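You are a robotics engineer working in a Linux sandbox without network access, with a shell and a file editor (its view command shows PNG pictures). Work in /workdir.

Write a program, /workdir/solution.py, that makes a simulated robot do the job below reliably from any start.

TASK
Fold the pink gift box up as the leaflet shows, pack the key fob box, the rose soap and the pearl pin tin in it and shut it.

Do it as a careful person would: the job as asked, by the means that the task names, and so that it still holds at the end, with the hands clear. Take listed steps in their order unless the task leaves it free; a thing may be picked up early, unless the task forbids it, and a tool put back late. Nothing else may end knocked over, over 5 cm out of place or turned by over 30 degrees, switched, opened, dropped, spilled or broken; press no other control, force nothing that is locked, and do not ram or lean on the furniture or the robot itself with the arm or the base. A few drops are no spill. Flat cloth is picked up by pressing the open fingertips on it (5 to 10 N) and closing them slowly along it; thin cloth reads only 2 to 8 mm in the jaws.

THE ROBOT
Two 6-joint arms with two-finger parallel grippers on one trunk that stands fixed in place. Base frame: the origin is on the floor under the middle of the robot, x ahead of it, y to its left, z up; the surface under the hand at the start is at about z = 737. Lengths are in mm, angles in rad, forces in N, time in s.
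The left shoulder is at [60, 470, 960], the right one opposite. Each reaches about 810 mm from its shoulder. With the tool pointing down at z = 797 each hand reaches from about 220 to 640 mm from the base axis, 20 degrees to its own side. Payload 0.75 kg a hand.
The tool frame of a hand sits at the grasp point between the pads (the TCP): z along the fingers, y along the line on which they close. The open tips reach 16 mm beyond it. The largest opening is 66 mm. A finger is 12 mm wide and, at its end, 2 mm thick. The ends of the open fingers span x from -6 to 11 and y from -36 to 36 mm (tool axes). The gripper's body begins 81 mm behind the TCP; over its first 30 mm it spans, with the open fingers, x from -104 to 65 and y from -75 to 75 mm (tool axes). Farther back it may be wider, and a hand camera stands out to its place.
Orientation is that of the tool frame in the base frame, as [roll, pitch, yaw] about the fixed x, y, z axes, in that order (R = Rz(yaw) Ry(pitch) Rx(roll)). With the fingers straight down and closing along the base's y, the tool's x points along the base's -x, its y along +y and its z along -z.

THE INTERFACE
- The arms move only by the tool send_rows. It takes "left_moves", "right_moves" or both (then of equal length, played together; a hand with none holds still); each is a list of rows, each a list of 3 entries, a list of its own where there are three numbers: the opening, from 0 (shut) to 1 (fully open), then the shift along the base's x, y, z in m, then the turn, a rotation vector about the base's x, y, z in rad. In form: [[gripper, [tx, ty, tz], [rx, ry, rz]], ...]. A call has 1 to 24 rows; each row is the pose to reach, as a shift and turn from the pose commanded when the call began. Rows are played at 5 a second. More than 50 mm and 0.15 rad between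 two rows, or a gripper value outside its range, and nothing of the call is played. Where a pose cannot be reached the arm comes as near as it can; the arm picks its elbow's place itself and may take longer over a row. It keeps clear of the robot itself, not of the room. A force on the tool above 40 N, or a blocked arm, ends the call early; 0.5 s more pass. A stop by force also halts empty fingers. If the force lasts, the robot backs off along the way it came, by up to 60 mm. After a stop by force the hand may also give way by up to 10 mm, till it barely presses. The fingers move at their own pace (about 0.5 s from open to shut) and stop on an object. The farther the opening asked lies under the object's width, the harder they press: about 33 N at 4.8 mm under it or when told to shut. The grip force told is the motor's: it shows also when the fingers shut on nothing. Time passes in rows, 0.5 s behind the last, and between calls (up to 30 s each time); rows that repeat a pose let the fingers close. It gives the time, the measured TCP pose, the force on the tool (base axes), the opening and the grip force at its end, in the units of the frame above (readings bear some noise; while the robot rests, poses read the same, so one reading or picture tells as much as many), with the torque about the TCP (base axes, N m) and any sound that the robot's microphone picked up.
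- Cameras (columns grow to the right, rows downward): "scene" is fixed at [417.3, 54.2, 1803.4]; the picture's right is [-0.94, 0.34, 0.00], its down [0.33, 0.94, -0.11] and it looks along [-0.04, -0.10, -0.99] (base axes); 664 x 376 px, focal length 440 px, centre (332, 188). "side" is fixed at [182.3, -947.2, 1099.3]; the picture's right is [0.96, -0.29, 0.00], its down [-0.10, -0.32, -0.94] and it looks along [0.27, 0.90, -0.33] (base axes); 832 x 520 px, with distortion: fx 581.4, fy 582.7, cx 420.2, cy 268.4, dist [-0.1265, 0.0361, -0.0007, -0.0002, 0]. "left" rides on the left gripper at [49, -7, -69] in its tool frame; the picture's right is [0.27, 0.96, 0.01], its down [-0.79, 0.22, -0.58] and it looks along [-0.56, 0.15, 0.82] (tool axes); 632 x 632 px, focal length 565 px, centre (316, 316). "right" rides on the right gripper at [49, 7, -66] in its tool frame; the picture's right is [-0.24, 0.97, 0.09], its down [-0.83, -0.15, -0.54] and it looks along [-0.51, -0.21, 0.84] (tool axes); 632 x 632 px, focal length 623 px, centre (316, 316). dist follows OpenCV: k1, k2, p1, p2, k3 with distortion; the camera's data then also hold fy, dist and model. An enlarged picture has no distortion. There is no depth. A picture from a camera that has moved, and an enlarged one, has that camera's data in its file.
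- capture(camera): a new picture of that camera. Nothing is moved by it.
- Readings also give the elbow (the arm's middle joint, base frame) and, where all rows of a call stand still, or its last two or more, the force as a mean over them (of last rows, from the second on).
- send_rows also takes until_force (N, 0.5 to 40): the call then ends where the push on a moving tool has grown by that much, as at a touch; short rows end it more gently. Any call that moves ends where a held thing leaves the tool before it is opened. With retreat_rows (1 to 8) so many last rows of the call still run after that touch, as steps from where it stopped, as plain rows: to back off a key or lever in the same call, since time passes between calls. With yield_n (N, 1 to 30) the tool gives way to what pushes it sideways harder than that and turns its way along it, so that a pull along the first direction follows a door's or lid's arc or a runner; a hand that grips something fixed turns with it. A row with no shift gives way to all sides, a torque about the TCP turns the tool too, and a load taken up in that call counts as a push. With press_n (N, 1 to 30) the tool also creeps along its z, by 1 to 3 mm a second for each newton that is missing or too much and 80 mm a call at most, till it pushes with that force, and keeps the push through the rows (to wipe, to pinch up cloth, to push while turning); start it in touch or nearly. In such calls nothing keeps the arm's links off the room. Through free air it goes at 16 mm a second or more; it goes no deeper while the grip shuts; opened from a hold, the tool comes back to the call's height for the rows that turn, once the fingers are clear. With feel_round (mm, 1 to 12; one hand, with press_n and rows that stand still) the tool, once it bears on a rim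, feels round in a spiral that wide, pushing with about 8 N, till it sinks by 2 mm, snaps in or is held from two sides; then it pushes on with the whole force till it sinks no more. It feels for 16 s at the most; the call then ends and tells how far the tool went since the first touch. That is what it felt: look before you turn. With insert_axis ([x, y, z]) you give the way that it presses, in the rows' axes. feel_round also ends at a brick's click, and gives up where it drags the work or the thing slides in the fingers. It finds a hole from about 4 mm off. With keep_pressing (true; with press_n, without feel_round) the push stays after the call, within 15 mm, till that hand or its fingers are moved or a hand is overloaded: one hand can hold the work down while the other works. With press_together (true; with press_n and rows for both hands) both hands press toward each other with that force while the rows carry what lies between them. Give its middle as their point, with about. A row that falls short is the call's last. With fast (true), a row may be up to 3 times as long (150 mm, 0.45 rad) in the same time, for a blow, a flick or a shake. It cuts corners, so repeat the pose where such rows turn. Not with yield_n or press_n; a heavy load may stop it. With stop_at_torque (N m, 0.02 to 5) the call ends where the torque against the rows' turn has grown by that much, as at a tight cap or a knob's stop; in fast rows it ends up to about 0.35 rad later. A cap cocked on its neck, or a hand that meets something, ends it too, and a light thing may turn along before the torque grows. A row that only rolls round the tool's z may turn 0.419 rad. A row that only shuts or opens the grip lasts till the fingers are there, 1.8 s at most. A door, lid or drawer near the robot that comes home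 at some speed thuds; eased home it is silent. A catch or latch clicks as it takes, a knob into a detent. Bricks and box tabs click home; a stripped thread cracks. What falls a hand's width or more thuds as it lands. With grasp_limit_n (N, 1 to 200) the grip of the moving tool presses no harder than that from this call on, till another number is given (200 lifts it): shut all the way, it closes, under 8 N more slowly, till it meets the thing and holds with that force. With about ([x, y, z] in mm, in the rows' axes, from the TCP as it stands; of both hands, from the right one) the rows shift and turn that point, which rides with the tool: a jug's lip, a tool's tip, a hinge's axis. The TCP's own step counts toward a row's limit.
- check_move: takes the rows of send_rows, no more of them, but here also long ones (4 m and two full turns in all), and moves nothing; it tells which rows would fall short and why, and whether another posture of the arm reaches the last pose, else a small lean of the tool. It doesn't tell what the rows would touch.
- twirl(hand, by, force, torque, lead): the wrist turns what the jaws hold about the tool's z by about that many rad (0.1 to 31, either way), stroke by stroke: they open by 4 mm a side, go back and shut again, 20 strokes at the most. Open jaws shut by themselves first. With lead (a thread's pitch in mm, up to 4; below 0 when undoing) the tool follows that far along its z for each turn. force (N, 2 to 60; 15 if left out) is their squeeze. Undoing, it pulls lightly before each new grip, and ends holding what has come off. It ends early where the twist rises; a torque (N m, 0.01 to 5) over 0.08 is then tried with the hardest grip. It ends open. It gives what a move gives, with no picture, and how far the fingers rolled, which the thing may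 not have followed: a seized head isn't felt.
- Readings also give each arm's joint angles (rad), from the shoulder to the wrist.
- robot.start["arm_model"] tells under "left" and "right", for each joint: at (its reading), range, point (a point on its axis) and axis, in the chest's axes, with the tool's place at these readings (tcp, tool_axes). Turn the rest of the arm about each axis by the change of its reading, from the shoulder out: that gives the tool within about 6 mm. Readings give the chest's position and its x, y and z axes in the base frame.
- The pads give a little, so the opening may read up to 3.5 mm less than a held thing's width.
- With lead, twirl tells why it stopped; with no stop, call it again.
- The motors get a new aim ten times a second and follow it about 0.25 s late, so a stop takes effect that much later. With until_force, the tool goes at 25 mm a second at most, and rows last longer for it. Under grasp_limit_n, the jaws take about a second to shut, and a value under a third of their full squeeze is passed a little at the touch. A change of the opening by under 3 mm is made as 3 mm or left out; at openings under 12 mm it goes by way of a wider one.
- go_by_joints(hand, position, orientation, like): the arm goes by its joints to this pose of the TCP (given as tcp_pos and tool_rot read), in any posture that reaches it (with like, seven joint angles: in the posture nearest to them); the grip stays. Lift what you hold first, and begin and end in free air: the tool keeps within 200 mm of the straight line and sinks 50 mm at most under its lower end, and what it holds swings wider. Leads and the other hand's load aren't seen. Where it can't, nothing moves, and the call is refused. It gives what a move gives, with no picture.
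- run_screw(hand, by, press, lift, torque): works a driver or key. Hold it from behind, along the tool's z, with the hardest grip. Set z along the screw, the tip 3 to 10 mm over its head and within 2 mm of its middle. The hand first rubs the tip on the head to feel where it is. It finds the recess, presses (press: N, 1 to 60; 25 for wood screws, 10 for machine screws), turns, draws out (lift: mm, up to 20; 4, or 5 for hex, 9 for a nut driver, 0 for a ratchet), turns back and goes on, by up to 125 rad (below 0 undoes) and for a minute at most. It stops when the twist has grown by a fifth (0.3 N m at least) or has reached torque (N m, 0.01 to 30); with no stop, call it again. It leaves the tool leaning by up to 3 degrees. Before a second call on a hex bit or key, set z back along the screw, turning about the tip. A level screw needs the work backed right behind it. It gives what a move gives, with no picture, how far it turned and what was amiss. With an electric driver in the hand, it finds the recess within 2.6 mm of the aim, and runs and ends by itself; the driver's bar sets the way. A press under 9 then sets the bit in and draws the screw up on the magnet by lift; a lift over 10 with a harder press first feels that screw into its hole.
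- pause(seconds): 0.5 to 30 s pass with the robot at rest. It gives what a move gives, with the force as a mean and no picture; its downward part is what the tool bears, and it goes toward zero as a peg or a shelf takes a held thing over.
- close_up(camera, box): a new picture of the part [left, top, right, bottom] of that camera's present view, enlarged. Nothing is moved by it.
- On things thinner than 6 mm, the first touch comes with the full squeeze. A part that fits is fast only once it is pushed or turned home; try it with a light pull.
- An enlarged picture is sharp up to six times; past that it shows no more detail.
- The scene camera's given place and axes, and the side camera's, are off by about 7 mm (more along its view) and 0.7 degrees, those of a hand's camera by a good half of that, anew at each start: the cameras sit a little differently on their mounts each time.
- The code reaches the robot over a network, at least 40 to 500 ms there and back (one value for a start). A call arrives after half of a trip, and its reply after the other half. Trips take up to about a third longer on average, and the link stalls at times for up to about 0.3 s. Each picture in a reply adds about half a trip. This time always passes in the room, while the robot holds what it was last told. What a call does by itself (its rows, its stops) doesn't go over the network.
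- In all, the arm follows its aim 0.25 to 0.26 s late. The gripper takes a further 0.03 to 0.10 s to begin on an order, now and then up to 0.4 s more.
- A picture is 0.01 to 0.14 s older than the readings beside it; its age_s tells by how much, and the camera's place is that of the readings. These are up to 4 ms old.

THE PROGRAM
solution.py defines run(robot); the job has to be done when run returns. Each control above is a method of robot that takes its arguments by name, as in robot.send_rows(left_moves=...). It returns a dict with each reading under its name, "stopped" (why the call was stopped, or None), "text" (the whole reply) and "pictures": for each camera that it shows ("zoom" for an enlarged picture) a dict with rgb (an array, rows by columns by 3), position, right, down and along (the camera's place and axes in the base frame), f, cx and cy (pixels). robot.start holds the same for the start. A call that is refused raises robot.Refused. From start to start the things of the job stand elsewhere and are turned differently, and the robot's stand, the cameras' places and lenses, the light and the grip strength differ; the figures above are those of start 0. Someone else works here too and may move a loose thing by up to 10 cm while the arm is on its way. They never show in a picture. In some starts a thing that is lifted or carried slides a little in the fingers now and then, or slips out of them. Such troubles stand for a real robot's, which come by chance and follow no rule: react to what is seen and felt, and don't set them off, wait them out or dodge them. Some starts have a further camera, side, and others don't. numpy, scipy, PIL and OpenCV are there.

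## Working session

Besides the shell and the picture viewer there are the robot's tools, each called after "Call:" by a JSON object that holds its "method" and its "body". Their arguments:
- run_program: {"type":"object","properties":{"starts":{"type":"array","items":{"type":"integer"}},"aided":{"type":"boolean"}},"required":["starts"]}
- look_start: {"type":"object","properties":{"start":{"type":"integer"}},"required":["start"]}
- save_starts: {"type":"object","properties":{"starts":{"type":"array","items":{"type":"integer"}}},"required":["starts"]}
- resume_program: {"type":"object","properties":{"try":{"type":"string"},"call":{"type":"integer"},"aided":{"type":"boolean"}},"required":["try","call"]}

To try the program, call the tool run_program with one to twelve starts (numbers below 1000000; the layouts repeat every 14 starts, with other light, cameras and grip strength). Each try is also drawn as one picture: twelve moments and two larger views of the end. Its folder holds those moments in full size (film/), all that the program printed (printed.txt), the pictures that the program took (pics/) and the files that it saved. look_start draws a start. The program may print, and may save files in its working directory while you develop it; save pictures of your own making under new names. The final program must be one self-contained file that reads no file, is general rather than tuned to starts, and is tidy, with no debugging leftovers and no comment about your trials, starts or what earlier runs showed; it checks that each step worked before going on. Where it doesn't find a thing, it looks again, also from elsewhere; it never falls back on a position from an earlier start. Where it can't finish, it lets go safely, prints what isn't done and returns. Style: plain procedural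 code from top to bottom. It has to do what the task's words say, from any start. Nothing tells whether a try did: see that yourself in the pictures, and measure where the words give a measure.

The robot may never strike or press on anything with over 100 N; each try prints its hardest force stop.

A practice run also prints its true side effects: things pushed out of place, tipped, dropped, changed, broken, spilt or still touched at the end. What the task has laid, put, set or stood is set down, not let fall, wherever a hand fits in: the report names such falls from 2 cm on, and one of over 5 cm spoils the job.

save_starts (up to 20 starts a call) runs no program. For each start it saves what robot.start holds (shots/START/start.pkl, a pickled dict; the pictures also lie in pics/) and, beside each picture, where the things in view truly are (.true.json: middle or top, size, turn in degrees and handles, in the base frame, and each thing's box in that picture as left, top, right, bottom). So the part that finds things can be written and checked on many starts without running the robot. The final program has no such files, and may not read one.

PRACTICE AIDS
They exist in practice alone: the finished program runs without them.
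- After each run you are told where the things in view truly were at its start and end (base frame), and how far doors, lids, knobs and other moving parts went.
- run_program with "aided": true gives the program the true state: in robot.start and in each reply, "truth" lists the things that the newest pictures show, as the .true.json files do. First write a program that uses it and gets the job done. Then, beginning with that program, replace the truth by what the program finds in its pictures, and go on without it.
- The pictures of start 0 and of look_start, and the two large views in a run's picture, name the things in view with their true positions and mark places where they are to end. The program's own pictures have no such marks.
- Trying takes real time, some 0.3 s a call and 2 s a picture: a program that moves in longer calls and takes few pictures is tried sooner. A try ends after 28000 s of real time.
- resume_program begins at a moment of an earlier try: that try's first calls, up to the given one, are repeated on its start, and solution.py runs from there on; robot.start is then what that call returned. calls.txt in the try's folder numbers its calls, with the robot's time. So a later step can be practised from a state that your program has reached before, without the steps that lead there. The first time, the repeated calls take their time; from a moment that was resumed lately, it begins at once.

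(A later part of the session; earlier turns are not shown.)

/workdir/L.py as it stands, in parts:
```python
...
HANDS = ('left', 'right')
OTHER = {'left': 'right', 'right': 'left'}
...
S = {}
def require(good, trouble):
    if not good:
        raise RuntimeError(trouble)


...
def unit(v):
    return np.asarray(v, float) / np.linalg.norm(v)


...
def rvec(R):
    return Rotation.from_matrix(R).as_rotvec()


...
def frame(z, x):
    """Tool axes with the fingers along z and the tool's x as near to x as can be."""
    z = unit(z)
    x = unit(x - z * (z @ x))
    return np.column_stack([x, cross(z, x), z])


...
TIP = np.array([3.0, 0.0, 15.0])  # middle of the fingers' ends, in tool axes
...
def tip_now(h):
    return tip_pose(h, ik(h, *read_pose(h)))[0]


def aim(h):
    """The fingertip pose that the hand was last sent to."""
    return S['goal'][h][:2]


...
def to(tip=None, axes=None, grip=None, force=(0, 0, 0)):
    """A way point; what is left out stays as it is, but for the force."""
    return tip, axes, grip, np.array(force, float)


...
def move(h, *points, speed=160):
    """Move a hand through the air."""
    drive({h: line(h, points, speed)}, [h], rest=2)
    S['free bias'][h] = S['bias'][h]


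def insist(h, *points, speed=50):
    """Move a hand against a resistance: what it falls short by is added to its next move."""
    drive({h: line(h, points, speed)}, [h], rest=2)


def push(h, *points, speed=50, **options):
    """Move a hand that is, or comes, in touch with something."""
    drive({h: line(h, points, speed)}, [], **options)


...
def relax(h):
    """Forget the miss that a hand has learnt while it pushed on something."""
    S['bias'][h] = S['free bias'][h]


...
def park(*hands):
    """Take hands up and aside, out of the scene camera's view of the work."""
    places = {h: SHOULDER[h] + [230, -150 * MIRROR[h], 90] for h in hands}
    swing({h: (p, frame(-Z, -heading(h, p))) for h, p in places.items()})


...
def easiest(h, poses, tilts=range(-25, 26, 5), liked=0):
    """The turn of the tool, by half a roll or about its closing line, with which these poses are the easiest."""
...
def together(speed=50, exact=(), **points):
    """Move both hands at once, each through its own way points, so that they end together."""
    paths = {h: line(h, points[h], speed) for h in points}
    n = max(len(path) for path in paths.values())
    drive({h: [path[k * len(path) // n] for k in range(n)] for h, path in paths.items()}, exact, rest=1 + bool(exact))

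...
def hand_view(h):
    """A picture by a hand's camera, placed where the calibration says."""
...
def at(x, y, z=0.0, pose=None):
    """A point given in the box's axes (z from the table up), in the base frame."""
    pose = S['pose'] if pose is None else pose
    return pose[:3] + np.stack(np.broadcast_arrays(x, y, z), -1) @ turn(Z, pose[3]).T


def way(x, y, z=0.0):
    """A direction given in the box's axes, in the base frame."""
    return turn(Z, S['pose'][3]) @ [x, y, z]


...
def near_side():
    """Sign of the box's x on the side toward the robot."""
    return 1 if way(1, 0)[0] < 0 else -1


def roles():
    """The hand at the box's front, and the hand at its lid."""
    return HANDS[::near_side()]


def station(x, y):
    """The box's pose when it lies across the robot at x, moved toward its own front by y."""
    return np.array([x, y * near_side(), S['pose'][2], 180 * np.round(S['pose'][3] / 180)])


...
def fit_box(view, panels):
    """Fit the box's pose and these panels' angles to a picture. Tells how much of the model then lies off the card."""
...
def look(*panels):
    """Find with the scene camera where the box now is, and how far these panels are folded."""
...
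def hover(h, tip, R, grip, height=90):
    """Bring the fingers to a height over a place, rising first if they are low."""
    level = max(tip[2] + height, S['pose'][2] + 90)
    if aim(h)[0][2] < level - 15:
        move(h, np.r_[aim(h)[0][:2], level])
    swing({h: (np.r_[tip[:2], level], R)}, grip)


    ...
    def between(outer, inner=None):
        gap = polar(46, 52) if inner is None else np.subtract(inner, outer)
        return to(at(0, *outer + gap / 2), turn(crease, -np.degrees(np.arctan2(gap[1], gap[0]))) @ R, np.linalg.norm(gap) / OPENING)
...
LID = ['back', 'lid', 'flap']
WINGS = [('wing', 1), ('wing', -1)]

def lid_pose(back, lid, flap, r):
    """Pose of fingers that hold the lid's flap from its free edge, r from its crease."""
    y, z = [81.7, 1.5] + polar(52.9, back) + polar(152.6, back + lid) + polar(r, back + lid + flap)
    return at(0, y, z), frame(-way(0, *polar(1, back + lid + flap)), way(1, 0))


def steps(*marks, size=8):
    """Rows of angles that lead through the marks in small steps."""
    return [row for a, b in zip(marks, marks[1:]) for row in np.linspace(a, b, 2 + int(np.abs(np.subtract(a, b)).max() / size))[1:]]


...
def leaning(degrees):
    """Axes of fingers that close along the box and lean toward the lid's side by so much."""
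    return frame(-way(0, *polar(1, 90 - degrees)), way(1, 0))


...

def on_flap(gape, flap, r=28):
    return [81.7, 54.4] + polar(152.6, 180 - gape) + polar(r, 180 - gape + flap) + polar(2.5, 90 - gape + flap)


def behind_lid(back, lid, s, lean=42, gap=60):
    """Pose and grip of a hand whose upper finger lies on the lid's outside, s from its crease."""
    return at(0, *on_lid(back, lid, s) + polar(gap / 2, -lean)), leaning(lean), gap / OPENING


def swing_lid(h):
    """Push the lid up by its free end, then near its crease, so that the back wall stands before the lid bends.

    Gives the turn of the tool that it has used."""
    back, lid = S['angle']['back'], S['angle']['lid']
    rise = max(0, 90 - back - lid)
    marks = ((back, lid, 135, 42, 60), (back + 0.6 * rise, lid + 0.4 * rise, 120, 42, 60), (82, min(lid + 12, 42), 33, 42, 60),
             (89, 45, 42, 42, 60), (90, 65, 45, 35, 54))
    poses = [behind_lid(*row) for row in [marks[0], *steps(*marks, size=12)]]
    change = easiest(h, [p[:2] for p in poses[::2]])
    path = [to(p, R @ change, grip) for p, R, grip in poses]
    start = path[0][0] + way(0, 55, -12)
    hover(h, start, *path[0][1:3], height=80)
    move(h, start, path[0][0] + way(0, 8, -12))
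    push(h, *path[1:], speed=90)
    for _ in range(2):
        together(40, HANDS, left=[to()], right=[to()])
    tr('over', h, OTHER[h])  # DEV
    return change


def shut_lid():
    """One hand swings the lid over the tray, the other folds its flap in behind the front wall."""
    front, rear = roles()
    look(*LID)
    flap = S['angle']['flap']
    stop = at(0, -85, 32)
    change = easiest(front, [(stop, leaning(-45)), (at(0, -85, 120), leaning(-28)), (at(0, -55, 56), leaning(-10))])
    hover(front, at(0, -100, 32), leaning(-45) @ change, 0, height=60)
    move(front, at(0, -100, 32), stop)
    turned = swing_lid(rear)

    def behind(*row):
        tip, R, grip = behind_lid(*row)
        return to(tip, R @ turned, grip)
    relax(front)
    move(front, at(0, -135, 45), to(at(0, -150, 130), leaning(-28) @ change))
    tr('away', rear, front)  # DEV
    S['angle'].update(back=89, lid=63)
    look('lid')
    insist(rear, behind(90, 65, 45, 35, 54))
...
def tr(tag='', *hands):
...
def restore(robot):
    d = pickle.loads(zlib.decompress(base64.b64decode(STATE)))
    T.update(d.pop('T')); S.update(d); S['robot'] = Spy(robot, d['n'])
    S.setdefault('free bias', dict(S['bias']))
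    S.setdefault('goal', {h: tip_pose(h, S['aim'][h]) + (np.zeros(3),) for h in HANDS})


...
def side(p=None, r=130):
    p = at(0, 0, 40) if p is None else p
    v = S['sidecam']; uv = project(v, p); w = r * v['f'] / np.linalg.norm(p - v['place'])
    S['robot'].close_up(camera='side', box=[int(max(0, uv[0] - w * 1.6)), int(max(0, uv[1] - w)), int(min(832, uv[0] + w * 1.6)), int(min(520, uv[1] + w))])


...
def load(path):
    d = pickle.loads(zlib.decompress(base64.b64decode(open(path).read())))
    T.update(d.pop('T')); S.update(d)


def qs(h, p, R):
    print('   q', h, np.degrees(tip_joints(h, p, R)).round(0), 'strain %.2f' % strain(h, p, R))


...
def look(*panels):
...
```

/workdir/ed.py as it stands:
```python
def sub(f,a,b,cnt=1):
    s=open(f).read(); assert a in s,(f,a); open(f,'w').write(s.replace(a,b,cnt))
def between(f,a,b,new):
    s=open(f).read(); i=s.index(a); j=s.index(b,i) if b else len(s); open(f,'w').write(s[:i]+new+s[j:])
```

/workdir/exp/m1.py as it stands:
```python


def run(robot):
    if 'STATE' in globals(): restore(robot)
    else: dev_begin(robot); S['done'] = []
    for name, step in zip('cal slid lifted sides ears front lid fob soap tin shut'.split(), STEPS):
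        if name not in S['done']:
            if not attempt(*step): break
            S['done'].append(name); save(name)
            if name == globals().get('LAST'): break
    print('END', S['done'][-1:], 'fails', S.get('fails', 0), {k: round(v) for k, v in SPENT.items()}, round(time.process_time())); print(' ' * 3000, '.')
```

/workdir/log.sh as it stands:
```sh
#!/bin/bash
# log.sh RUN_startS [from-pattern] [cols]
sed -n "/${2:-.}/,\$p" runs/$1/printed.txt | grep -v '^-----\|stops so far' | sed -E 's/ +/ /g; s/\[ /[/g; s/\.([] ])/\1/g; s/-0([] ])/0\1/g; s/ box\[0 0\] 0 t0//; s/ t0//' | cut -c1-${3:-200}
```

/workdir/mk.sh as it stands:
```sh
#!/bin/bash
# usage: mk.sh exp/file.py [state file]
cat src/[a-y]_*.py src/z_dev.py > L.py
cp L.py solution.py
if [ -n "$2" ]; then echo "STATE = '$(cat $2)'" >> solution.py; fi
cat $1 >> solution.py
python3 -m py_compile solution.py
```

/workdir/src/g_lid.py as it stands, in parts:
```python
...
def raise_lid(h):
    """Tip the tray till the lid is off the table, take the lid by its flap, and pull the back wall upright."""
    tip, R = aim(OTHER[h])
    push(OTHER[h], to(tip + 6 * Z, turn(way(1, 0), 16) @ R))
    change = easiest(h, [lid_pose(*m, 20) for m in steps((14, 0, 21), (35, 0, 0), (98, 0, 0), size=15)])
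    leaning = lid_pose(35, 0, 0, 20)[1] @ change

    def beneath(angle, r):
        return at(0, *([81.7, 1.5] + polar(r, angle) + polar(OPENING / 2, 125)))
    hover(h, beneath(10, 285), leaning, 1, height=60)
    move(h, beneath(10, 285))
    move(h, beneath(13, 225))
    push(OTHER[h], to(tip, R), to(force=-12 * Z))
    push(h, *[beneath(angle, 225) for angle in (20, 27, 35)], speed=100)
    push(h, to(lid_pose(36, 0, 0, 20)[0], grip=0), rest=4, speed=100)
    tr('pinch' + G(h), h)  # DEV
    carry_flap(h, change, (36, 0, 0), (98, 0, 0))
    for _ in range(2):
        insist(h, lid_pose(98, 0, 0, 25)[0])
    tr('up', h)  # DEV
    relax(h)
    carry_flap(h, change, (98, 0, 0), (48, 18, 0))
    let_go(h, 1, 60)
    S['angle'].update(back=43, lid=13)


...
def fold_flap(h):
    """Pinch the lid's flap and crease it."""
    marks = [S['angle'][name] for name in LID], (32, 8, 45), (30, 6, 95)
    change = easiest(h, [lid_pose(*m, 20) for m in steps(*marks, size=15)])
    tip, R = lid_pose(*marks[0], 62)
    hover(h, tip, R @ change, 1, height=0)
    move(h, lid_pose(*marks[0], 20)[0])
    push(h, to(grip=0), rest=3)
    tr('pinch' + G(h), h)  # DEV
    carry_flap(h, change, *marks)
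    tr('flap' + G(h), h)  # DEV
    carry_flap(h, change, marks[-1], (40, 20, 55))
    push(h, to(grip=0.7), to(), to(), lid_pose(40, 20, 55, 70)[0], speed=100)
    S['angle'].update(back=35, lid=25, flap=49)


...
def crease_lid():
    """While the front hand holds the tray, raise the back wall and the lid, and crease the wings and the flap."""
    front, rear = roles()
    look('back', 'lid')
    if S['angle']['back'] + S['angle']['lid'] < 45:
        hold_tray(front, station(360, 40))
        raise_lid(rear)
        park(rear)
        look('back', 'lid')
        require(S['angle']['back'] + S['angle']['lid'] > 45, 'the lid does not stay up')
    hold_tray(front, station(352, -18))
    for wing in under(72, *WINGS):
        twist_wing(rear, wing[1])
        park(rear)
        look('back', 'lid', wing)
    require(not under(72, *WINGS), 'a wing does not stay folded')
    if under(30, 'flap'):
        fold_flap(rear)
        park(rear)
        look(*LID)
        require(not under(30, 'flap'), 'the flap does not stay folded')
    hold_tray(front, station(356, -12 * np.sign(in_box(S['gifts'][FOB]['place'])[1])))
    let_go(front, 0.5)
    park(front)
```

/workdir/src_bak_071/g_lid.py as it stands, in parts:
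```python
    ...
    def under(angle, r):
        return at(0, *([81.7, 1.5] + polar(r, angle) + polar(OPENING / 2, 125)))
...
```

```bash
cd /workdir && python3 - <<'E'
from ed import *
between('src/i_shut.py', "def swing_lid(h):", None, '''def swing_lid(h):
    """Push the lid up by its free end, then near its crease, so that the back wall stands before the lid bends.

    Gives the way points that bring the lid further down."""
    back, lid = S['angle']['back'], S['angle']['lid']
    rise = max(0, 90 - back - lid)
    marks = ((back, lid, 135, 42, 60), (back + 0.6 * rise, lid + 0.4 * rise, 120, 42, 60), (82, min(lid + 12, 42), 33, 42, 60),
             (89, 45, 42, 42, 60), (90, 65, 45, 35, 54))
    poses = [behind_lid(*row) for row in [marks[0], *steps(*marks, size=12), (90, 69, 45, 33, 53), (90, 78, 45, 26, 50)]]
    change = easiest(h, [p[:2] for p in poses[::2]])
    path = [to(p, R @ change, grip) for p, R, grip in poses]
    start = path[0][0] + way(0, 55, -12)
    hover(h, start, *path[0][1:3], height=80)
    move(h, start, path[0][0] + way(0, 8, -12))
    push(h, *path[1:-2], speed=90)
    for _ in range(2):
        require(np.linalg.norm(tip_now(h) - aim(h)[0]) < 22, 'the lid does not swing over the tray')
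        together(40, HANDS, left=[to()], right=[to()])
    tr('over', h, OTHER[h])  # DEV
    return path[-2:]


def tuck_flap(front, rear, lower):
    """Fold the flap in past the front wall, and go down with it as the other hand lowers the lid."""
    flap = S['angle']['flap']
    move(front, *[at(0, *on_flap(26, flap, 35)) + z * Z for z in (28, 14)])
    tr('above', rear, front)  # DEV
    push(front, *[at(0, *on_flap(*row)) for row in steps((28, flap, 35), (26, flap + 5, 35), (25, 82, 32))], speed=40)
    for angle in (92, 101, 104, 104):
        together(40, HANDS, **{front: [at(0, *on_flap(24.5, angle, 29))], rear: [to()]})
        tr('folded', rear, front)  # DEV
    for row, point in zip(((19, 104, 29), (13.5, 101, 29)), lower):
        together(25, **{front: [at(0, *on_flap(*row))], rear: [point]})
        tr('tucked', rear, front)  # DEV
        require(tip_now(front)[2] < aim(front)[0][2] + 9, 'the flap does not go down behind the front wall')
    insist(rear, to())
    relax(front)


def shut_lid():
    """One hand swings the lid over the tray, the other folds its flap in behind the front wall."""
    front, rear = roles()
    look(*LID)
    stop = at(0, -85, 32)
    change = easiest(front, [(stop, leaning(-45)), (at(0, -85, 120), leaning(-28)), (at(0, -55, 56), leaning(-10))])
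    hover(front, at(0, -100, 32), leaning(-45) @ change, 0, height=60)
    move(front, at(0, -100, 32), stop)
    lower = swing_lid(rear)
    relax(front)
    move(front, at(0, -135, 45), to(at(0, -150, 130), leaning(-28) @ change))
    insist(rear, to())
    tr('away', rear, front)  # DEV
    S['angle'].update(back=89, lid=63)
    look('lid')
    tuck_flap(front, rear, lower)
    move(front, at(0, -92, 72), to(at(0, -92, 130), leaning(-15) @ change), at(0, -50, 130), speed=100)
    tr('released', rear, front)  # DEV
    for z in (75, 62, 57, 56, 56):
        insist(front, at(0, -52, z), speed=50)
    tr('pressed', rear, front)  # DEV
    relax(front)
    relax(rear)
    together(100, **{front: [at(0, -60, 130)], rear: [aim(rear)[0] + way(0, 30, 70)]})
    tr('free', rear, front)  # DEV
    S['angle'].update(back=90, lid=90, flap=90)
    park(*HANDS)
    S['robot'].pause(seconds=3)
    look('back', 'lid')


''')
sub('src/i_shut.py','flap, r=28)','flap, r)')
E
cat > t8.py <<'E'
from L import *
load('runs/073_start10/lid.state')
S['pose']=station(352,-18)
h=roles()[1]
for end in [(30,6,95),(28,4,108),(24,0,110),(20,0,110),(30,6,110)]:
    marks=(33,8,0),(30,6,45),end
    P=[lid_pose(*m,20) for m in steps(*marks,size=15)]
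    ch=easiest(h,P)
    print(end,np.degrees(rvec(ch)).round()); qs(h,P[0][0],P[0][1]@ch); qs(h,P[-1][0],P[-1][1]@ch)
E
./mk.sh exp/m1.py runs/073_start10/tin.state; python3 t8.py
```

```text
(30, 6, 95) [0. 0. 0.]
   q right [ 10.   4. 129.  57.  50. -21.] strain 0.00
   q right [ 49.  30.  91. -20.  91.  59.] strain 0.00
(28, 4, 108) [0. 0. 0.]
   q right [ 10.   4. 129.  57.  50. -21.] strain 0.00
   q right [ 50.  37.  88. -24.  97.  61.] strain 0.00
(24, 0, 110) [0. 0. 0.]
   q right [ 10.   4. 129.  57.  50. -21.] strain 0.00
   q right [ 48.  34.  94. -22.  88.  61.] strain 0.00
(20, 0, 110) [0. 0. 0.]
   q right [ 10.   4. 129.  57.  50. -21.] strain 0.00
   q right [ 47.  32.  98. -21.  82.  61.] strain 0.00
(30, 6, 110) [0. 0. 0.]
   q right [ 10.   4. 129.  57.  50. -21.] strain 0.00
   q right [ 52.  40.  82. -26. 104.  61.] strain 0.00
```

Call:
{"method": "resume_program", "body": {"try": "073_start10", "call": 512, "aided": true}}

```text
start 10: the program ran to its end; ended at 1059 s after 31 calls; force stops 0; side effects: none; picture: runs/077_start10/film.png
truly, at the start (base frame, mm): pink gift box middle [401.0, -68.0, 739.0], turned 150.0 degrees; key fob box middle [507.0, 230.0, 747.0], turned -21.0 degrees; pink gift box inside top [400.0, -70.0, 740.0], turned 150.0 degrees; rose soap middle [295.0, 312.0, 747.0], turned 125.0 degrees; pearl pin tin middle [400.0, 308.0, 746.0], turned 67.0 degrees; pink gift box back wall middle [347.0, -162.0, 739.0], turned to -0.0 degrees (shut 90.0, open 0.0); pink gift box right side middle [303.0, -12.0, 739.0], turned to -0.0 degrees (shut 90.0, open 0.0); pink gift box right back ear middle [250.0, -105.0, 739.0], turned to 0.0 degrees (shut 90.0, open 0.0); pink gift box front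 wall middle [455.0, 26.0, 739.0], turned to -0.0 degrees (shut 90.0, open 0.0); pink gift box left side middle [499.0, -125.0, 739.0], turned to -0.0 degrees (shut 90.0, open 0.0); pink gift box right front ear middle [357.0, 81.0, 739.0], turned to -0.0 degrees (shut 90.0, open 0.0); pink gift box left back ear middle [446.0, -218.0, 739.0], turned to 0.0 degrees (shut 90.0, open 0.0); pink gift box lid middle [296.0, -252.0, 739.0], turned to 0.0 degrees (shut 90.0, open 0.0); pink gift box wall top middle [470.0, 51.0, 739.0], turned to -0.0 degrees (shut 90.0, open 0.0); pink gift box right lid wing middle [206.0, -204.0, 739.0], turned to 0.0 degrees (shut 90.0, open 0.0); pink gift box inner wall middle [485.0, 77.0, 739.0], turned to -0.0 degrees (shut 90.0, open 0.0)
truly, at the end (base frame, mm): pink gift box middle [359.0, 15.0, 739.0], turned -180.0 degrees; key fob box middle [392.0, 18.0, 750.0], turned -90.0 degrees; pink gift box inside top [359.0, 13.0, 740.0], turned -180.0 degrees; rose soap middle [323.0, 41.0, 750.0], turned -179.0 degrees; pearl pin tin middle [328.0, -24.0, 749.0], turned 77.0 degrees; grey plug middle [221.0, -563.0, 743.0], turned -6.0 degrees
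truly, parts that move: pink gift box back wall turns from 90 (shut) to 0 (open) degrees: -0 at the start, -0 to 90.5 on the way, 84.8 at the end; pink gift box right side turns from 90 (shut) to 0 (open) degrees: -0 at the start, -0 to 88.7 on the way, 88.7 at the end; pink gift box right back ear turns from 90 (shut) to 0 (open) degrees: 0 at the start, 0 to 90.1 on the way, 89.2 at the end; pink gift box front wall turns from 90 (shut) to 0 (open) degrees: -0 at the start, -0 to 90.2 on the way, 89.7 at the end; pink gift box left side turns from 90 (shut) to 0 (open) degrees: -0 at the start, -0 to 89.2 on the way, 89.2 at the end; pink gift box right front ear turns from 90 (shut) to 0 (open) degrees: -0 at the start, -0 to -0 on the way, -0 at the end; pink gift box left back ear turns from 90 (shut) to 0 (open) degrees: 0 at the start, 0 to 90.1 on the way, 89.2 at the end; pink gift box lid turns from 90 (shut) to 0 (open) degrees: 0 at the start, 0 to 90.4 on the way, 69.3 at the end
                                                                                                                                                                                                                                                                                                                                                                                                                                                                                                                                                                                                                                                                                                                                                                                                                                                                                                                                                                                                                                                                                                                                                                                                                                                                                                                                                                                                                                                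                                                                                                                                                                                                                                                                                                                                                                                                                                                                                                                                                                                                                                                                                                                                                                                                                                                                                                                                                                                                                                                                                                                                                  .
```

```bash
cd /workdir && ./log.sh 077_start10 "" 220 | head -30
```

```text
[513] LOOK [355 15 180] moved [0 1 0] err [1 1 0] bw 30(~33) lid 14(~8) flap 45(49)
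[521] over Lbe=90 Rbe=90 top=75 bw=90 lid=65 box[1 -1] -1 | r [-0.6 62.5 61.1] e[-0.6 -1.5 0.9] F[3 5 3] | l [-3.5 -86 31.5] e[-3.5 -1 -0.5] F[4 -6 3]
[523] away box[1 -1] -1 | r [0.9 61.7 61.1] e[0.9 -2.4 0.9] F[1 3 3] | l [-0.4 -148.6 132.2] e[-0.4 1.4 2.2] F[0 1 -3]
[524] LOOK [354 17 179] moved [-1 2 -1] err [0 1 -1] lid 66(65)
[525] above box[0 1] 1 | r [-1.5 64 61.1] e[0.9 -2.4 0.9] F[1 2 3] | l [2.3 -90 121.8] e[2.3 -0.6 -4.5] F[2 -2 2]
[527] folded lid=69 flap=78 box[-1 1] 0 | r [-0.7 63.8 60.4] e[1.7 -2.6 0.2] F[1 4 4] | l [-3.8 -75.5 91.4] e[-3.8 -4.9 -0.4] F[5 -7 2]
[528] folded bw=88 flap=90 box[-1 1] 0 | r [-1.1 64.7 60.4] e[1.4 -1.7 0.2] F[-1 1 3] | l [-4.2 -69.6 89.6] e[-4.2 -3.3 -0.5] F[4 -7 1]
[529] folded bw=86 lid=73 box[-1 1] 0 | r [-1 66.1 59.6] e[1.4 -0.3 -0.6] F[0 2 2] | l [-4.2 -66.4 89.8] e[-4.2 -1.5 0.2] F[5 -7 2]
[530] folded flap=92 box[-1 1] 0 | r [-1 66.1 59.3] e[1.5 -0.3 -0.8] F[-1 1 4] | l [-3.9 -65.4 90 ] e[-3.9 -0.5 0.4] F[0 -5 1]
[531] tucked lid=81 flap=71 box[-1 8] 1 | r [-2.6 70.2 56.5] e[-0.1 5 -1.9] F[5 7 2] | l [2.2 -66.5 77 ] e[2.2 1.1 1.6] F[-1 -5 5]
[532] tucked lid=85 flap=56 box[-3 9] 2 | r [-5.9 71.2 54 ] e[-3.5 8.2 -1.2] F[4 8 2] | l [2 -69.5 65.5] e[2 1 4.3] F[0 -6 9]
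[534] released bw=90 lid=80 flap=52 box[-1 6] 2 | r [-3.2 67.1 55.2] e[-0.8 4.1 0 ] F[4 4 2] | l [-0.5 -49.7 130.1] e[-0.5 0.3 0.1] F[4 -5 0]
[539] pressed lid=90 flap=-27 box[-1 7] 2 | r [-3.1 67.3 55.1] e[-0.8 4.3 -0.1] F[3 6 3] | l [-1.1 -50.6 57.6] e[-1.1 1.4 1.6] F[-1 0 13]
[540] free bw=85 lid=69 flap=-4 box[-1 5] 2 | r [-3.4 92.6 124.5] e[-1 -0.4 -0.8] F[-4 -4 -3] | l [0.4 -59.6 130.6] e[0.4 0.4 0.6] F[0 0 -3]
[543] LOOK [354 13 179] moved [0 -5 0] err [-1 0 -1] bw 49(~85) lid 121(~69)
SAVED shut call 543
END ['shut'] fails 2 {'close_up': 1, 'send_rows': 58, 'pause': 1} 3
 .
```

```bash
cd /workdir && python3 - <<'E'
from ed import *
sub('src/i_shut.py','for angle in (92, 101, 104, 104):','for angle in (95, 108, 114, 114):')
sub('src/i_shut.py','((19, 104, 29), (13.5, 101, 29))','((19, 110, 29), (13.5, 103, 29))')
sub('src/g_lid.py','(32, 8, 45), (30, 6, 95)','(30, 6, 45), (28, 4, 110)')
sub('src/g_lid.py','''marks[-1], (40, 20, 55))
    push(h, to(grip=0.7), to(), to(), lid_pose(40, 20, 55, 70)[0], speed=100)
    S['angle'].update(back=35, lid=25, flap=49)''','''marks[-1], (36, 12, 62))
    push(h, to(grip=0.7), to(), to(), lid_pose(36, 12, 62, 70)[0], speed=100)
    S['angle']['flap'] = 58''')
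sub('src/g_lid.py',"S['angle']['lid'] < 45:","S['angle']['lid'] < 30:")
sub('src/g_lid.py',"S['angle']['lid'] > 45,","S['angle']['lid'] > 30,")
sub('src/g_lid.py',"back=43, lid=13","back=35, lid=8")
sub('src/g_lid.py',"(48, 18, 0)","(42, 12, 0)")
sub('src/g_lid.py',"under(30, 'flap')","under(38, 'flap')",2)
E
./mk.sh exp/m1.py runs/073_start10/tin.state
```

```text
(no output)
```

Call:
{"method": "resume_program", "body": {"try": "073_start10", "call": 512, "aided": true}}

```text
start 10: the program ran to its end; ended at 1058 s after 31 calls; force stops 0; side effects: none; picture: runs/078_start10/film.png
truly, at the start (base frame, mm): pink gift box middle [401.0, -68.0, 739.0], turned 150.0 degrees; key fob box middle [507.0, 230.0, 747.0], turned -21.0 degrees; pink gift box inside top [400.0, -70.0, 740.0], turned 150.0 degrees; rose soap middle [295.0, 312.0, 747.0], turned 125.0 degrees; pearl pin tin middle [400.0, 308.0, 746.0], turned 67.0 degrees; pink gift box back wall middle [347.0, -162.0, 739.0], turned to -0.0 degrees (shut 90.0, open 0.0); pink gift box right side middle [303.0, -12.0, 739.0], turned to -0.0 degrees (shut 90.0, open 0.0); pink gift box right back ear middle [250.0, -105.0, 739.0], turned to 0.0 degrees (shut 90.0, open 0.0); pink gift box front wall middle [455.0, 26.0, 739.0], turned to -0.0 degrees (shut 90.0, open 0.0); pink gift box left side middle [499.0, -125.0, 739.0], turned to -0.0 degrees (shut 90.0, open 0.0); pink gift box right front ear middle [357.0, 81.0, 739.0], turned to -0.0 degrees (shut 90.0, open 0.0); pink gift box left back ear middle [446.0, -218.0, 739.0], turned to 0.0 degrees (shut 90.0, open 0.0); pink gift box lid middle [296.0, -252.0, 739.0], turned to 0.0 degrees (shut 90.0, open 0.0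); pink gift box wall top middle [470.0, 51.0, 739.0], turned to -0.0 degrees (shut 90.0, open 0.0); pink gift box right lid wing middle [206.0, -204.0, 739.0], turned to 0.0 degrees (shut 90.0, open 0.0); pink gift box inner wall middle [485.0, 77.0, 739.0], turned to -0.0 degrees (shut 90.0, open 0.0)
truly, at the end (base frame, mm): rose soap middle [321.0, 40.0, 750.0], turned -177.0 degrees; pearl pin tin middle [328.0, -25.0, 749.0], turned 80.0 degrees; grey plug middle [221.0, -563.0, 743.0], turned -6.0 degrees
truly, parts that move: pink gift box back wall turns from 90 (shut) to 0 (open) degrees: -0 at the start, -0 to 90.5 on the way, 87.7 at the end; pink gift box right side turns from 90 (shut) to 0 (open) degrees: -0 at the start, -0 to 88.7 on the way, 88.7 at the end; pink gift box right back ear turns from 90 (shut) to 0 (open) degrees: 0 at the start, 0 to 90.1 on the way, 89.7 at the end; pink gift box front wall turns from 90 (shut) to 0 (open) degrees: -0 at the start, -0 to 90.2 on the way, 89.7 at the end; pink gift box left side turns from 90 (shut) to 0 (open) degrees: -0 at the start, -0 to 89.3 on the way, 89.3 at the end; pink gift box right front ear turns from 90 (shut) to 0 (open) degrees: -0 at the start, -0 to -0 on the way, -0 at the end; pink gift box left back ear turns from 90 (shut) to 0 (open) degrees: 0 at the start, 0 to 90.1 on the way, 89.7 at the end; pink gift box lid turns from 90 (shut) to 0 (open) degrees: 0 at the start, 0 to 92.7 on the way, 92.7 at the end
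                                                                                                                                                                                                                                                                                                                                                                                                                                                                                                                                                                                                                                                                                                                                                                                                                                                                                                                                                                                                                                                                                                                                                                                                                                                                                                                                                                                                                                                                                                                                                                                                                                                                                                                                                                                                                                                                                                                                                                                                                                                                                                                                                                                                                                                                                                                                                                                                                                                                                                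                                                                                                  .
```

```bash
cd /workdir && ./log.sh 078_start10 "above" 220 | head -30
```

```text
[525] above box[0 1] 0 | r [-1.3 65.6 61.2] e[1.4 -2.7 1 ] F[1 3 3] | l [1.9 -89.9 122.3] e[1.9 -0.5 -4.1] F[2 -2 2]
[527] folded bw=88 lid=71 flap=74 box[0 2] -1 | r [0.1 65.5 59.2] e[2.9 -2.7 -1 ] F[2 4 4] | l [-5.5 -75.2 91 ] e[-5.5 -6 -0.2] F[4 -5 1]
[528] folded lid=73 flap=89 box[-1 2] -1 | r [-0.3 66.4 59.2] e[2.4 -1.9 -1 ] F[0 1 3] | l [-5.2 -67.1 88.4] e[-5.2 -4.2 -0.8] F[4 -7 2]
[529] folded flap=98 box[-1 2] -1 | r [-0.4 66.5 59 ] e[2.3 -1.8 -1.2] F[-1 2 2] | l [-5.1 -63.2 88 ] e[-5.1 -3.3 -0.7] F[4 -10 1]
[530] folded flap=101 box[0 3] 0 | r [-0.5 67.5 58.8] e[2.2 -0.8 -1.4] F[0 1 3] | l [-2.4 -60.9 88.1] e[-2.4 -1 -0.7] F[2 -8 1]
[531] tucked lid=77 flap=95 box[1 9] 2 | r [-3.3 71.7 57.6] e[-0.6 4.7 -0.8] F[4 4 2] | l [3.4 -60.3 78.1] e[3.4 4.2 3.1] F[-2 -2 3]
[532] tucked lid=81 box[0 9] 4 | r [-7 71.5 57 ] e[-4.3 6.6 1.8] F[4 7 2] | l [5.6 -62.7 64.5] e[5.6 6.7 3.5] F[-2 -1 3]
[534] released box[0 6] 4 | r [-6 69.1 58 ] e[-3.3 4.3 2.8] F[4 4 1] | l [-1 -49.6 130.3] e[-1 0.4 0.3] F[5 -4 0]
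[539] pressed lid=92 flap=87 box[0 6] 4 | r [-5 68.4 58.2] e[-2.3 3.5 3 ] F[4 4 3] | l [-1.3 -52.7 56 ] e[-1.3 -0.7 0 ] F[0 0 3]
[540] free box[0 6] 4 | r [-4.4 96 124.4] e[-1.7 1.2 -0.9] F[-5 -4 -3] | l [-0.1 -60 130.4] e[-0.1 0 0.4] F[0 0 -4]
[543] LOOK [354 15 183] moved [0 -4 4] err [0 1 -1] bw 85(~88) lid 100(~93)
SAVED shut call 543
END ['shut'] fails 2 {'close_up': 1, 'send_rows': 57, 'pause': 2} 3
 .
```

```bash
cd /workdir && python3 - <<'E'
from ed import *
between('src/i_shut.py', "def shut_lid():", None, '''def gape():
    """How many degrees the lid stands open, as a hand's camera sees it from the box's side."""
    h, target = roles()[0], at(0, 0, 40)
    place, axes = S['mount'][h]
    sight, toward = axes @ unit([0, -0.15, 1]), unit(way(-near_side(), 0.25, -1.1))
    R = frame(toward, way(near_side(), -0.6)) @ frame(sight, X).T
    hover(h, target - 340 * toward + R @ (TIP - place), R, 1, height=0)
    qs(h, *aim(h))  # DEV
    S['angle'].update(back=88, lid=90, flap=90)
    off_card = fit_box(hand_view(h), LID)
    tr('gape %.3f %s' % (off_card, np.round([S['angle'][k] for k in LID])))  # DEV
    park(h)
    require(off_card < 0.05, 'the box does not look as it should')
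    return 180 - S['angle']['back'] - S['angle']['lid']


def press_lid(h):
    """Press the lid's front down till it is flush with the walls."""
    for z in (75, 62, 57, 56, 56):
        insist(h, at(0, -52, z))
    tr('pressed', h, OTHER[h])  # DEV
    relax(h)
    move(h, at(0, -60, 130))


def shut_lid():
    """One hand swings the lid over the tray, the other folds its flap in behind the front wall."""
    front, rear = roles()
    if S['angle']['back'] > 75:
        S['angle'].update(back=80, lid=66, flap=55)
    look(*LID)
    stop = at(0, -85, 32)
    change = easiest(front, [(stop, leaning(-45)), (at(0, -85, 120), leaning(-28)), (at(0, -55, 56), leaning(-10))])
    hover(front, at(0, -130, 32), leaning(-45) @ change, 0, height=60)
    move(front, at(0, -125, 34), at(0, -100, 32), stop)
    lower = swing_lid(rear)
    relax(front)
    move(front, at(0, -135, 45), to(at(0, -150, 130), leaning(-28) @ change))
    insist(rear, to())
    S['angle'].update(back=89, lid=63)
    look('lid')
    tuck_flap(front, rear, lower)
    move(front, at(0, -92, 72), at(0, -150, 130), speed=100)
    tr('released', rear, front)  # DEV
    S['angle'].update(back=88, lid=79, flap=80)
    look('flap', *WINGS)
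    require(not under(70, 'flap') + under(50, *WINGS), 'the flap or a wing has stayed outside')
    move(front, to(at(0, -50, 130), leaning(-15) @ change))
    press_lid(front)
    relax(rear)
    move(rear, aim(rear)[0] + way(0, 30, 70))
    park(rear)
    for _ in range(3):
        if gape() < 4:
            return
        require(S['angle']['back'] + S['angle']['lid'] > 162, 'the lid has sprung open')
        hover(front, at(0, -52, 130), leaning(-15) @ change, 0, height=0)
        press_lid(front)
    raise RuntimeError('the lid stays ajar')


''')
sub('src/i_shut.py',"(90, 65, 45, 35, 54))\n","(90, 64, 45, 35, 54))[3 * (back > 75):]\n")
E
cat > exp/g1.py <<'E'

def run(robot):
    restore(robot)
    S['angle'].update(back=88, lid=79, flap=80)
    try: look('flap', *WINGS)
    except RuntimeError as e: print(e)
    try: print(gape())
    except RuntimeError as e: print(e)
    print(' '*3000,'.')
E
./mk.sh exp/g1.py runs/078_start10/shut.state
```

```text
(no output)
```

Call:
{"method": "resume_program", "body": {"try": "078_start10", "call": 543, "aided": true}}

```text
start 10: the program ran to its end; ended at 1072 s after 6 calls; force stops 0; side effects: none; picture: runs/079_start10/film.png
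truly, at the start (base frame, mm): pink gift box middle [401.0, -68.0, 739.0], turned 150.0 degrees; key fob box middle [507.0, 230.0, 747.0], turned -21.0 degrees; pink gift box inside top [400.0, -70.0, 740.0], turned 150.0 degrees; rose soap middle [295.0, 312.0, 747.0], turned 125.0 degrees; pearl pin tin middle [400.0, 308.0, 746.0], turned 67.0 degrees; pink gift box back wall middle [347.0, -162.0, 739.0], turned to -0.0 degrees (shut 90.0, open 0.0); pink gift box right side middle [303.0, -12.0, 739.0], turned to -0.0 degrees (shut 90.0, open 0.0); pink gift box right back ear middle [250.0, -105.0, 739.0], turned to 0.0 degrees (shut 90.0, open 0.0); pink gift box front wall middle [455.0, 26.0, 739.0], turned to -0.0 degrees (shut 90.0, open 0.0); pink gift box left side middle [499.0, -125.0, 739.0], turned to -0.0 degrees (shut 90.0, open 0.0); pink gift box right front ear middle [357.0, 81.0, 739.0], turned to -0.0 degrees (shut 90.0, open 0.0); pink gift box left back ear middle [446.0, -218.0, 739.0], turned to 0.0 degrees (shut 90.0, open 0.0); pink gift box lid middle [296.0, -252.0, 739.0], turned to 0.0 degrees (shut 90.0, open 0.0); pink gift box wall top middle [470.0, 51.0, 739.0], turned to -0.0 degrees (shut 90.0, open 0.0); pink gift box right lid wing middle [206.0, -204.0, 739.0], turned to 0.0 degrees (shut 90.0, open 0.0); pink gift box inner wall middle [485.0, 77.0, 739.0], turned to -0.0 degrees (shut 90.0, open 0.0)
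truly, at the end (base frame, mm): pink gift box middle [358.0, 16.0, 739.0], turned -177.0 degrees; rose soap middle [321.0, 40.0, 750.0], turned -177.0 degrees; pearl pin tin middle [328.0, -25.0, 749.0], turned 80.0 degrees; grey plug middle [221.0, -563.0, 743.0], turned -6.0 degrees
truly, parts that move: pink gift box back wall turns from 90 (shut) to 0 (open) degrees: -0 at the start, -0 to 90.5 on the way, 87.7 at the end; pink gift box right side turns from 90 (shut) to 0 (open) degrees: -0 at the start, -0 to 89.3 on the way, 89.3 at the end; pink gift box right back ear turns from 90 (shut) to 0 (open) degrees: 0 at the start, 0 to 90.1 on the way, 89.7 at the end; pink gift box front wall turns from 90 (shut) to 0 (open) degrees: -0 at the start, -0 to 90.2 on the way, 89.7 at the end; pink gift box left side turns from 90 (shut) to 0 (open) degrees: -0 at the start, -0 to 89.3 on the way, 89.3 at the end; pink gift box right front ear turns from 90 (shut) to 0 (open) degrees: -0 at the start, -0 to 89.6 on the way, 89.6 at the end; pink gift box left back ear turns from 90 (shut) to 0 (open) degrees: 0 at the start, 0 to 90.1 on the way, 89.7 at the end; pink gift box lid turns from 90 (shut) to 0 (open) degrees: 0 at the start, 0 to 92.7 on the way, 92.7 at the end
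                                                                                                                                                                                                                                                                                                                                                                                                                                                                                                                                                                                                                                                                                                                                                                                                                                                                                                                                                                                                                                                                                                                                                                                                                                                                                                                                                                                                                                                                                                                                                                                                                                                                                                                                                                                                                                                                                                                                                                                                                                                                                                                                                                                                                                                                                                                                                                                                                                                                                                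                                                                                                  .
```

```bash
cd /workdir && ./log.sh 079_start10 "" 220 | head -30; ls runs/079_start10/pics
```

```text
[544] LOOK [355 14 182] moved [2 0 0] err [2 1 -1] flap 79(~87) Rw 101(~88) Lw 100(~88)
 q left [79 16 86 -15 74 53] strain 0.00
[547] gape 0.004 [87 99 91] box[0 1] 0
-6.439161081262384
 .
601_zoom.json
601_zoom.png
602_zoom.json
602_zoom.png
605_left.json
605_left.png
```

```bash
cd /workdir && python3 -c "
import cv2,numpy as np
a=cv2.imread('runs/079_start10/pics/605_left.png');b=cv2.imread('runs/079_start10/pics/602_zoom.png')
cv2.imwrite('v/a.png',np.hstack([cv2.resize(a,(500,500),interpolation=cv2.INTER_AREA),cv2.resize(b[:,144:520],(500,500))]))"
```

```text
(no output)
```

View /workdir/v/a.png

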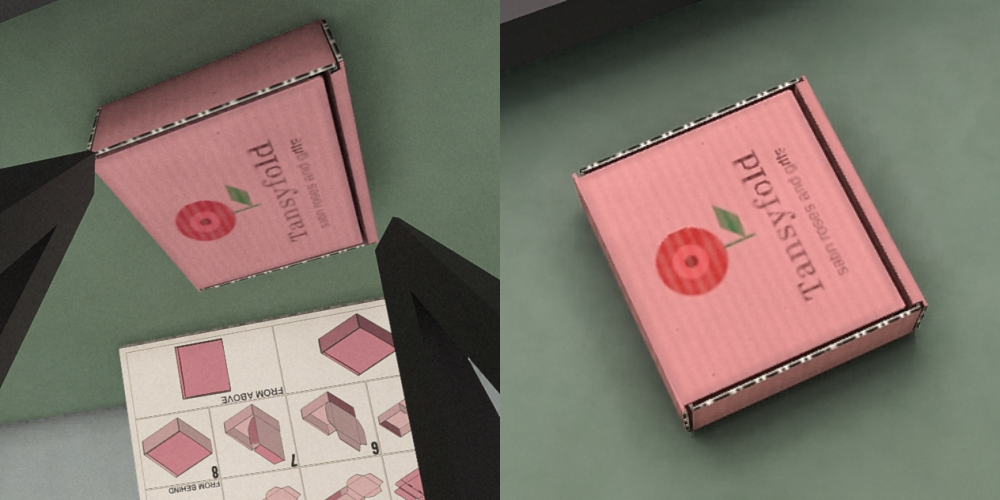

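```bash
cd /workdir && ./mk.sh exp/g1.py runs/075_start10/shut.state; for s in 2 13 8 7 9 10; do echo == $s; ./log.sh 073_start$s "" 200 | grep " press \| click \|pinched\|rolled" | sed 's/| l .*//' | cut -c1-125 | tail -$([ $s = 2 -o $s = 13 ] && echo 22 || echo 3); done
```

```text
== 2
[275] pinched 9.5/21 top=53 in=124 
[282] press 8.2/18 top=60 in=119 box[-3 1] 0 | r [68.5 -76.9 61.8] e[-1.5 -1.4 5.9] F[2 5 13] 
[284] press 8.5/18 box[-3 0] 0 t1 | r [67.9 -78.6 61.5] e[-2.1 -3.2 5.7] F[1 4 18] 
[285] press 8.5/18 box[-3 0] 0 t1 | r [67.9 -78.7 61.5] e[-2.1 -3.2 6 ] F[1 3 17] 
[287] press 8.5/18 box[-3 0] 0 t1 | r [67.9 -78.6 61.3] e[-2.1 -3.2 5.9] F[1 5 24] 
[289] press 8.5/18 box[-3 0] 0 | r [67.9 -78.4 61.4] e[-2.1 -2.9 6 ] F[0 4 24] 
[291] press 8.5/18 box[-3 0] 0 | r [68 -78.2 61.3] e[-2 -2.7 6 ] F[-1 1 25] 
[293] press 8.5/18 box[-3 0] 0 | r [68.1 -78.2 61.2] e[-1.9 -2.7 5.9] F[-2 -1 29] 
[294] press 8.5/18 box[-3 0] 0 | r [68.8 -75.3 61 ] e[-1.2 0.1 3.3] F[-5 -6 13] 
[296] press 8.5/19 top=63 in=117 box[-3 0] 0 | r [69 -75.7 60.7] e[-1 -0.3 5.7] F[2 9 31] 
[298] press 8.5/18 box[-3 0] 0 | r [68.8 -75.3 60.7] e[-1.2 0.2 3.5] F[-1 1 22] 
[300] press 8.5/18 top=67 in=113 box[-3 0] -1 t1 | r [68.6 -77.1 60.5] e[-1.4 -1.7 5.8] F[2 13 35] 
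[300] click 0 8.5/18 box[-3 0] -1 t1 | r [68.6 -77.1 60.5] e[-1.4 -1.7 5.8] F[2 13 35]
[336] rolled 20.2/0[8.1 -4.2 -7.1] top=52 in=110 
[338] pinched 8.0/24 top=60 in=120 box[-3 1] -1 
[345] press 8.8/8 box[-4 1] -1 t1 | r [69.2 -76.4 60.9] e[-0.8 -2.3 5.6] F[2 6 12] 
[346] press 9.0/8 top=62 in=118 box[-4 1] -1 t1 | r [69.1 -77 61.2] e[-0.9 -2.9 6.3] F[3 6 16] 
[347] press 9.0/8 box[-4 1] -2 t1 | r [68.9 -77 61.2] e[-1.1 -2.9 6 ] F[2 5 14] 
[348] press 9.0/8 box[-4 1] -2 t1 | r [68.8 -76.7 61.1] e[-1.2 -2.5 5.9] F[0 4 16] 
[350] press 9.0/8 top=64 in=116 box[-4 1] -2 | r [68.7 -76.4 60.8] e[-1.3 -2.3 5.7] F[1 2 20] 
[352] press 9.0/8 top=80 in=100 box[-4 1] -2 | r [68.3 -75.9 59 ] e[-1.7 -1.8 4.2] F[1 4 25] 
[352] click 2 9.0/8 box[-4 1] -2 | r [68.3 -75.9 59 ] e[-1.7 -1.8 4.2] F[1 4 25]
== 13
[312] press 8.6/9 box[-10 4] 1 | r [70 -78.6 58.5] e[0 -3.6 3.6] F[2 -5 16] 
[314] press 8.6/9 box[-10 4] 1 | r [69.4 -78.4 58.5] e[-0.6 -3.5 6.1] F[2 -4 32] 
[315] press 8.6/8 box[-10 6] 2 | r [70.8 -75.5 58.4] e[0.8 -0.6 3.4] F[1 -5 17] 
[317] press 8.6/9 box[-10 6] 1 t1 | r [70.2 -77 58.4] e[0.2 -2.1 6 ] F[4 0 32] 
[319] press 8.6/9 box[-11 5] 2 | r [70.2 -76.1 58.3] e[0.2 -1.2 3.4] F[3 -3 26] 
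[321] press 8.6/9 box[-11 5] 2 | r [70.2 -76.1 58.3] e[0.2 -1.2 3.5] F[3 -1 29] 
[323] press 8.6/9 box[-11 5] 2 | r [70.1 -76 58.4] e[0.1 -1.1 3.6] F[4 1 28] 
[325] press 8.6/9 box[-11 5] 2 | r [70.1 -75.9 58.3] e[0.1 -0.9 3.5] F[4 1 28] 
[327] press 8.6/9 box[-11 5] 2 | r [69.9 -76.1 58.3] e[-0.1 -1.2 3.4] F[4 0 30] 
[329] press 8.6/8 box[-12 5] 2 | r [69.3 -76.5 58.3] e[-0.7 -1.5 3.6] F[4 3 34] 
[331] press 8.6/8 box[-12 5] 2 | r [69.2 -76.4 58.3] e[-0.8 -1.4 3.5] F[3 -1 33] 
[333] press 8.6/9 box[-12 5] 2 t1 | r [68.9 -76.7 58.3] e[-1.1 -1.7 3.4] F[4 2 38] 
[333] click 0 8.6/9 box[-12 5] 2 t1 | r [68.9 -76.7 58.3] e[-1.1 -1.7 3.4] F[4 2 38]
[368] rolled 18.9/0[-1.9 2.5 -9 ] top=48 in=114 box[-2 -1] 0 
[370] pinched 7.9/32 top=58 in=121 box[-4 0] -1 
[377] press 8.6/9 box[-5 -2] -1 t1 | r [67 -77.9 61.9] e[-3 -1.7 6.2] F[0 2 11] 
[378] press 8.6/9 box[-5 -2] -1 t1 | r [66.9 -78 61.8] e[-3.1 -1.8 5.9] F[0 1 11] 
[380] press 8.6/9 top=61 in=119 box[-5 -2] -2 t1 | r [66.9 -77.9 61.8] e[-3.1 -1.8 5.9] F[0 6 17] 
[382] press 8.6/9 box[-4 -2] -2 t1 | r [66.7 -78.3 61.8] e[-3.3 -2.1 6 ] F[1 5 20] 
[384] press 8.6/9 box[-4 -2] -2 t1 | r [66.8 -78.3 61.7] e[-3.2 -2.1 5.9] F[-2 3 22] 
[386] press 8.7/9 top=63 in=117 box[-4 -2] -2 | r [66.8 -78.4 61.6] e[-3.2 -2.2 5.9] F[-2 2 26] 
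[387] press 8.7/9 box[-4 -2] -2 | r [67.1 -77.6 61.5] e[-2.9 -1.5 3.4] F[-7 -6 13] 
== 8
[344] press 9.2/8 top=74 in=106 box[-3 0] -1 t2 | r [67.2 -76.5 58 ] e[-2.8 -1.1 5.1] F[-2 -2 22] 
[346] press 9.2/8 top=80 in=100 box[-2 0] -1 t1 | r [67 -75.8 57.3] e[-3 -0.5 5.3] F[-1 3 22] 
[346] click 2 9.2/8 box[-2 0] -1 t1 | r [67 -75.8 57.3] e[-3 -0.5 5.3] F[-1 3 22]
== 7
[349] press 9.2/7 top=71 in=109 box[-4 1] -1 t1 | r [67 -76.4 59.8] e[-3 -1.9 5.5] F[-3 3 23] 
[351] press 9.2/8 top=80 in=100 box[-4 1] -1 t1 | r [67.2 -76.2 58.7] e[-2.8 -1.6 4.9] F[-2 2 24] 
[351] click 2 9.2/8 box[-4 1] -1 t1 | r [67.2 -76.2 58.7] e[-2.8 -1.6 4.9] F[-2 2 24]
== 9
[325] press 9.1/6 top=67 in=113 box[1 0] 2 t1 
[327] press 9.1/7 top=80 in=100 box[1 0] 2 t2 
[327] click 2 9.1/7 box[1 0] 2 t2 
== 10
[299] press 8.9/9 top=74 in=107 box[-1 0] 1 | r [68.7 -77.7 59.3] e[-1.3 -1.6 5.3] F[1 4 25] 
[301] press 9.1/10 top=80 in=100 box[-1 0] 1 | r [68.6 -77.3 58.6] e[-1.4 -1.3 5.3] F[0 2 27] 
[301] click 2 9.1/10 box[-1 0] 1 | r [68.6 -77.3 58.6] e[-1.4 -1.3 5.3] F[0 2 27]
```

Call:
{"method": "resume_program", "body": {"try": "075_start10", "call": 538, "aided": true}}

```text
start 10: the program ran to its end; ended at 1067 s after 6 calls; force stops 0; side effects: none; picture: runs/080_start10/film.png
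truly, at the start (base frame, mm): pink gift box middle [401.0, -68.0, 739.0], turned 150.0 degrees; key fob box middle [507.0, 230.0, 747.0], turned -21.0 degrees; pink gift box inside top [400.0, -70.0, 740.0], turned 150.0 degrees; rose soap middle [295.0, 312.0, 747.0], turned 125.0 degrees; pearl pin tin middle [400.0, 308.0, 746.0], turned 67.0 degrees; pink gift box back wall middle [347.0, -162.0, 739.0], turned to -0.0 degrees (shut 90.0, open 0.0); pink gift box right side middle [303.0, -12.0, 739.0], turned to -0.0 degrees (shut 90.0, open 0.0); pink gift box right back ear middle [250.0, -105.0, 739.0], turned to 0.0 degrees (shut 90.0, open 0.0); pink gift box front wall middle [455.0, 26.0, 739.0], turned to -0.0 degrees (shut 90.0, open 0.0); pink gift box left side middle [499.0, -125.0, 739.0], turned to -0.0 degrees (shut 90.0, open 0.0); pink gift box right front ear middle [357.0, 81.0, 739.0], turned to -0.0 degrees (shut 90.0, open 0.0); pink gift box left back ear middle [446.0, -218.0, 739.0], turned to 0.0 degrees (shut 90.0, open 0.0); pink gift box lid middle [296.0, -252.0, 739.0], turned to 0.0 degrees (shut 90.0, open 0.0); pink gift box wall top middle [470.0, 51.0, 739.0], turned to -0.0 degrees (shut 90.0, open 0.0); pink gift box right lid wing middle [206.0, -204.0, 739.0], turned to 0.0 degrees (shut 90.0, open 0.0); pink gift box inner wall middle [485.0, 77.0, 739.0], turned to -0.0 degrees (shut 90.0, open 0.0)
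truly, at the end (base frame, mm): pink gift box middle [357.0, 2.0, 739.0], turned -178.0 degrees; rose soap middle [320.0, 27.0, 750.0], turned -177.0 degrees; pearl pin tin middle [326.0, -38.0, 749.0], turned 79.0 degrees; grey plug middle [221.0, -563.0, 743.0], turned -6.0 degrees
truly, parts that move: pink gift box back wall turns from 90 (shut) to 0 (open) degrees: -0 at the start, -0 to 90.5 on the way, 86.6 at the end; pink gift box right side turns from 90 (shut) to 0 (open) degrees: -0 at the start, -0 to 88.9 on the way, 88.9 at the end; pink gift box right back ear turns from 90 (shut) to 0 (open) degrees: 0 at the start, 0 to 90.1 on the way, 89.4 at the end; pink gift box front wall turns from 90 (shut) to 0 (open) degrees: -0 at the start, -0 to 90.3 on the way, 89.7 at the end; pink gift box left side turns from 90 (shut) to 0 (open) degrees: -0 at the start, -0 to 88.9 on the way, 88.9 at the end; pink gift box right front ear turns from 90 (shut) to 0 (open) degrees: -0 at the start, -0 to 89.6 on the way, 89.6 at the end; pink gift box left back ear turns from 90 (shut) to 0 (open) degrees: 0 at the start, 0 to 90.1 on the way, 89.4 at the end; pink gift box lid turns from 90 (shut) to 0 (open) degrees: 0 at the start, 0 to 89.7 on the way, 81.1 at the end
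                                                                                                                                                                                                                                                                                                                                                                                                                                                                                                                                                                                                                                                                                                                                                                                                                                                                                                                                                                                                                                                                                                                                                                                                                                                                                                                                                                                                                                                                                                                                                                                                                                                                                                                                                                                                                                                                                                                                                                                                                                                                                                                                                                                                                                                                                                                                                                                                                                                                                                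                                                                                                  .
```

```bash
cd /workdir && ./log.sh 080_start10 "" 220 | head -30
```

```text
[539] LOOK [352 0 182] moved [0 -1 0] err [0 1 0] flap 80(~93) Rw 88(~88) Lw 95(~88)
 q left [79 19 82 -15 76 53] strain 0.00
[542] gape 0.002 [86 82 90] lid=81 flap=93 box[0 1] 0
12.294703206358108
 .
```

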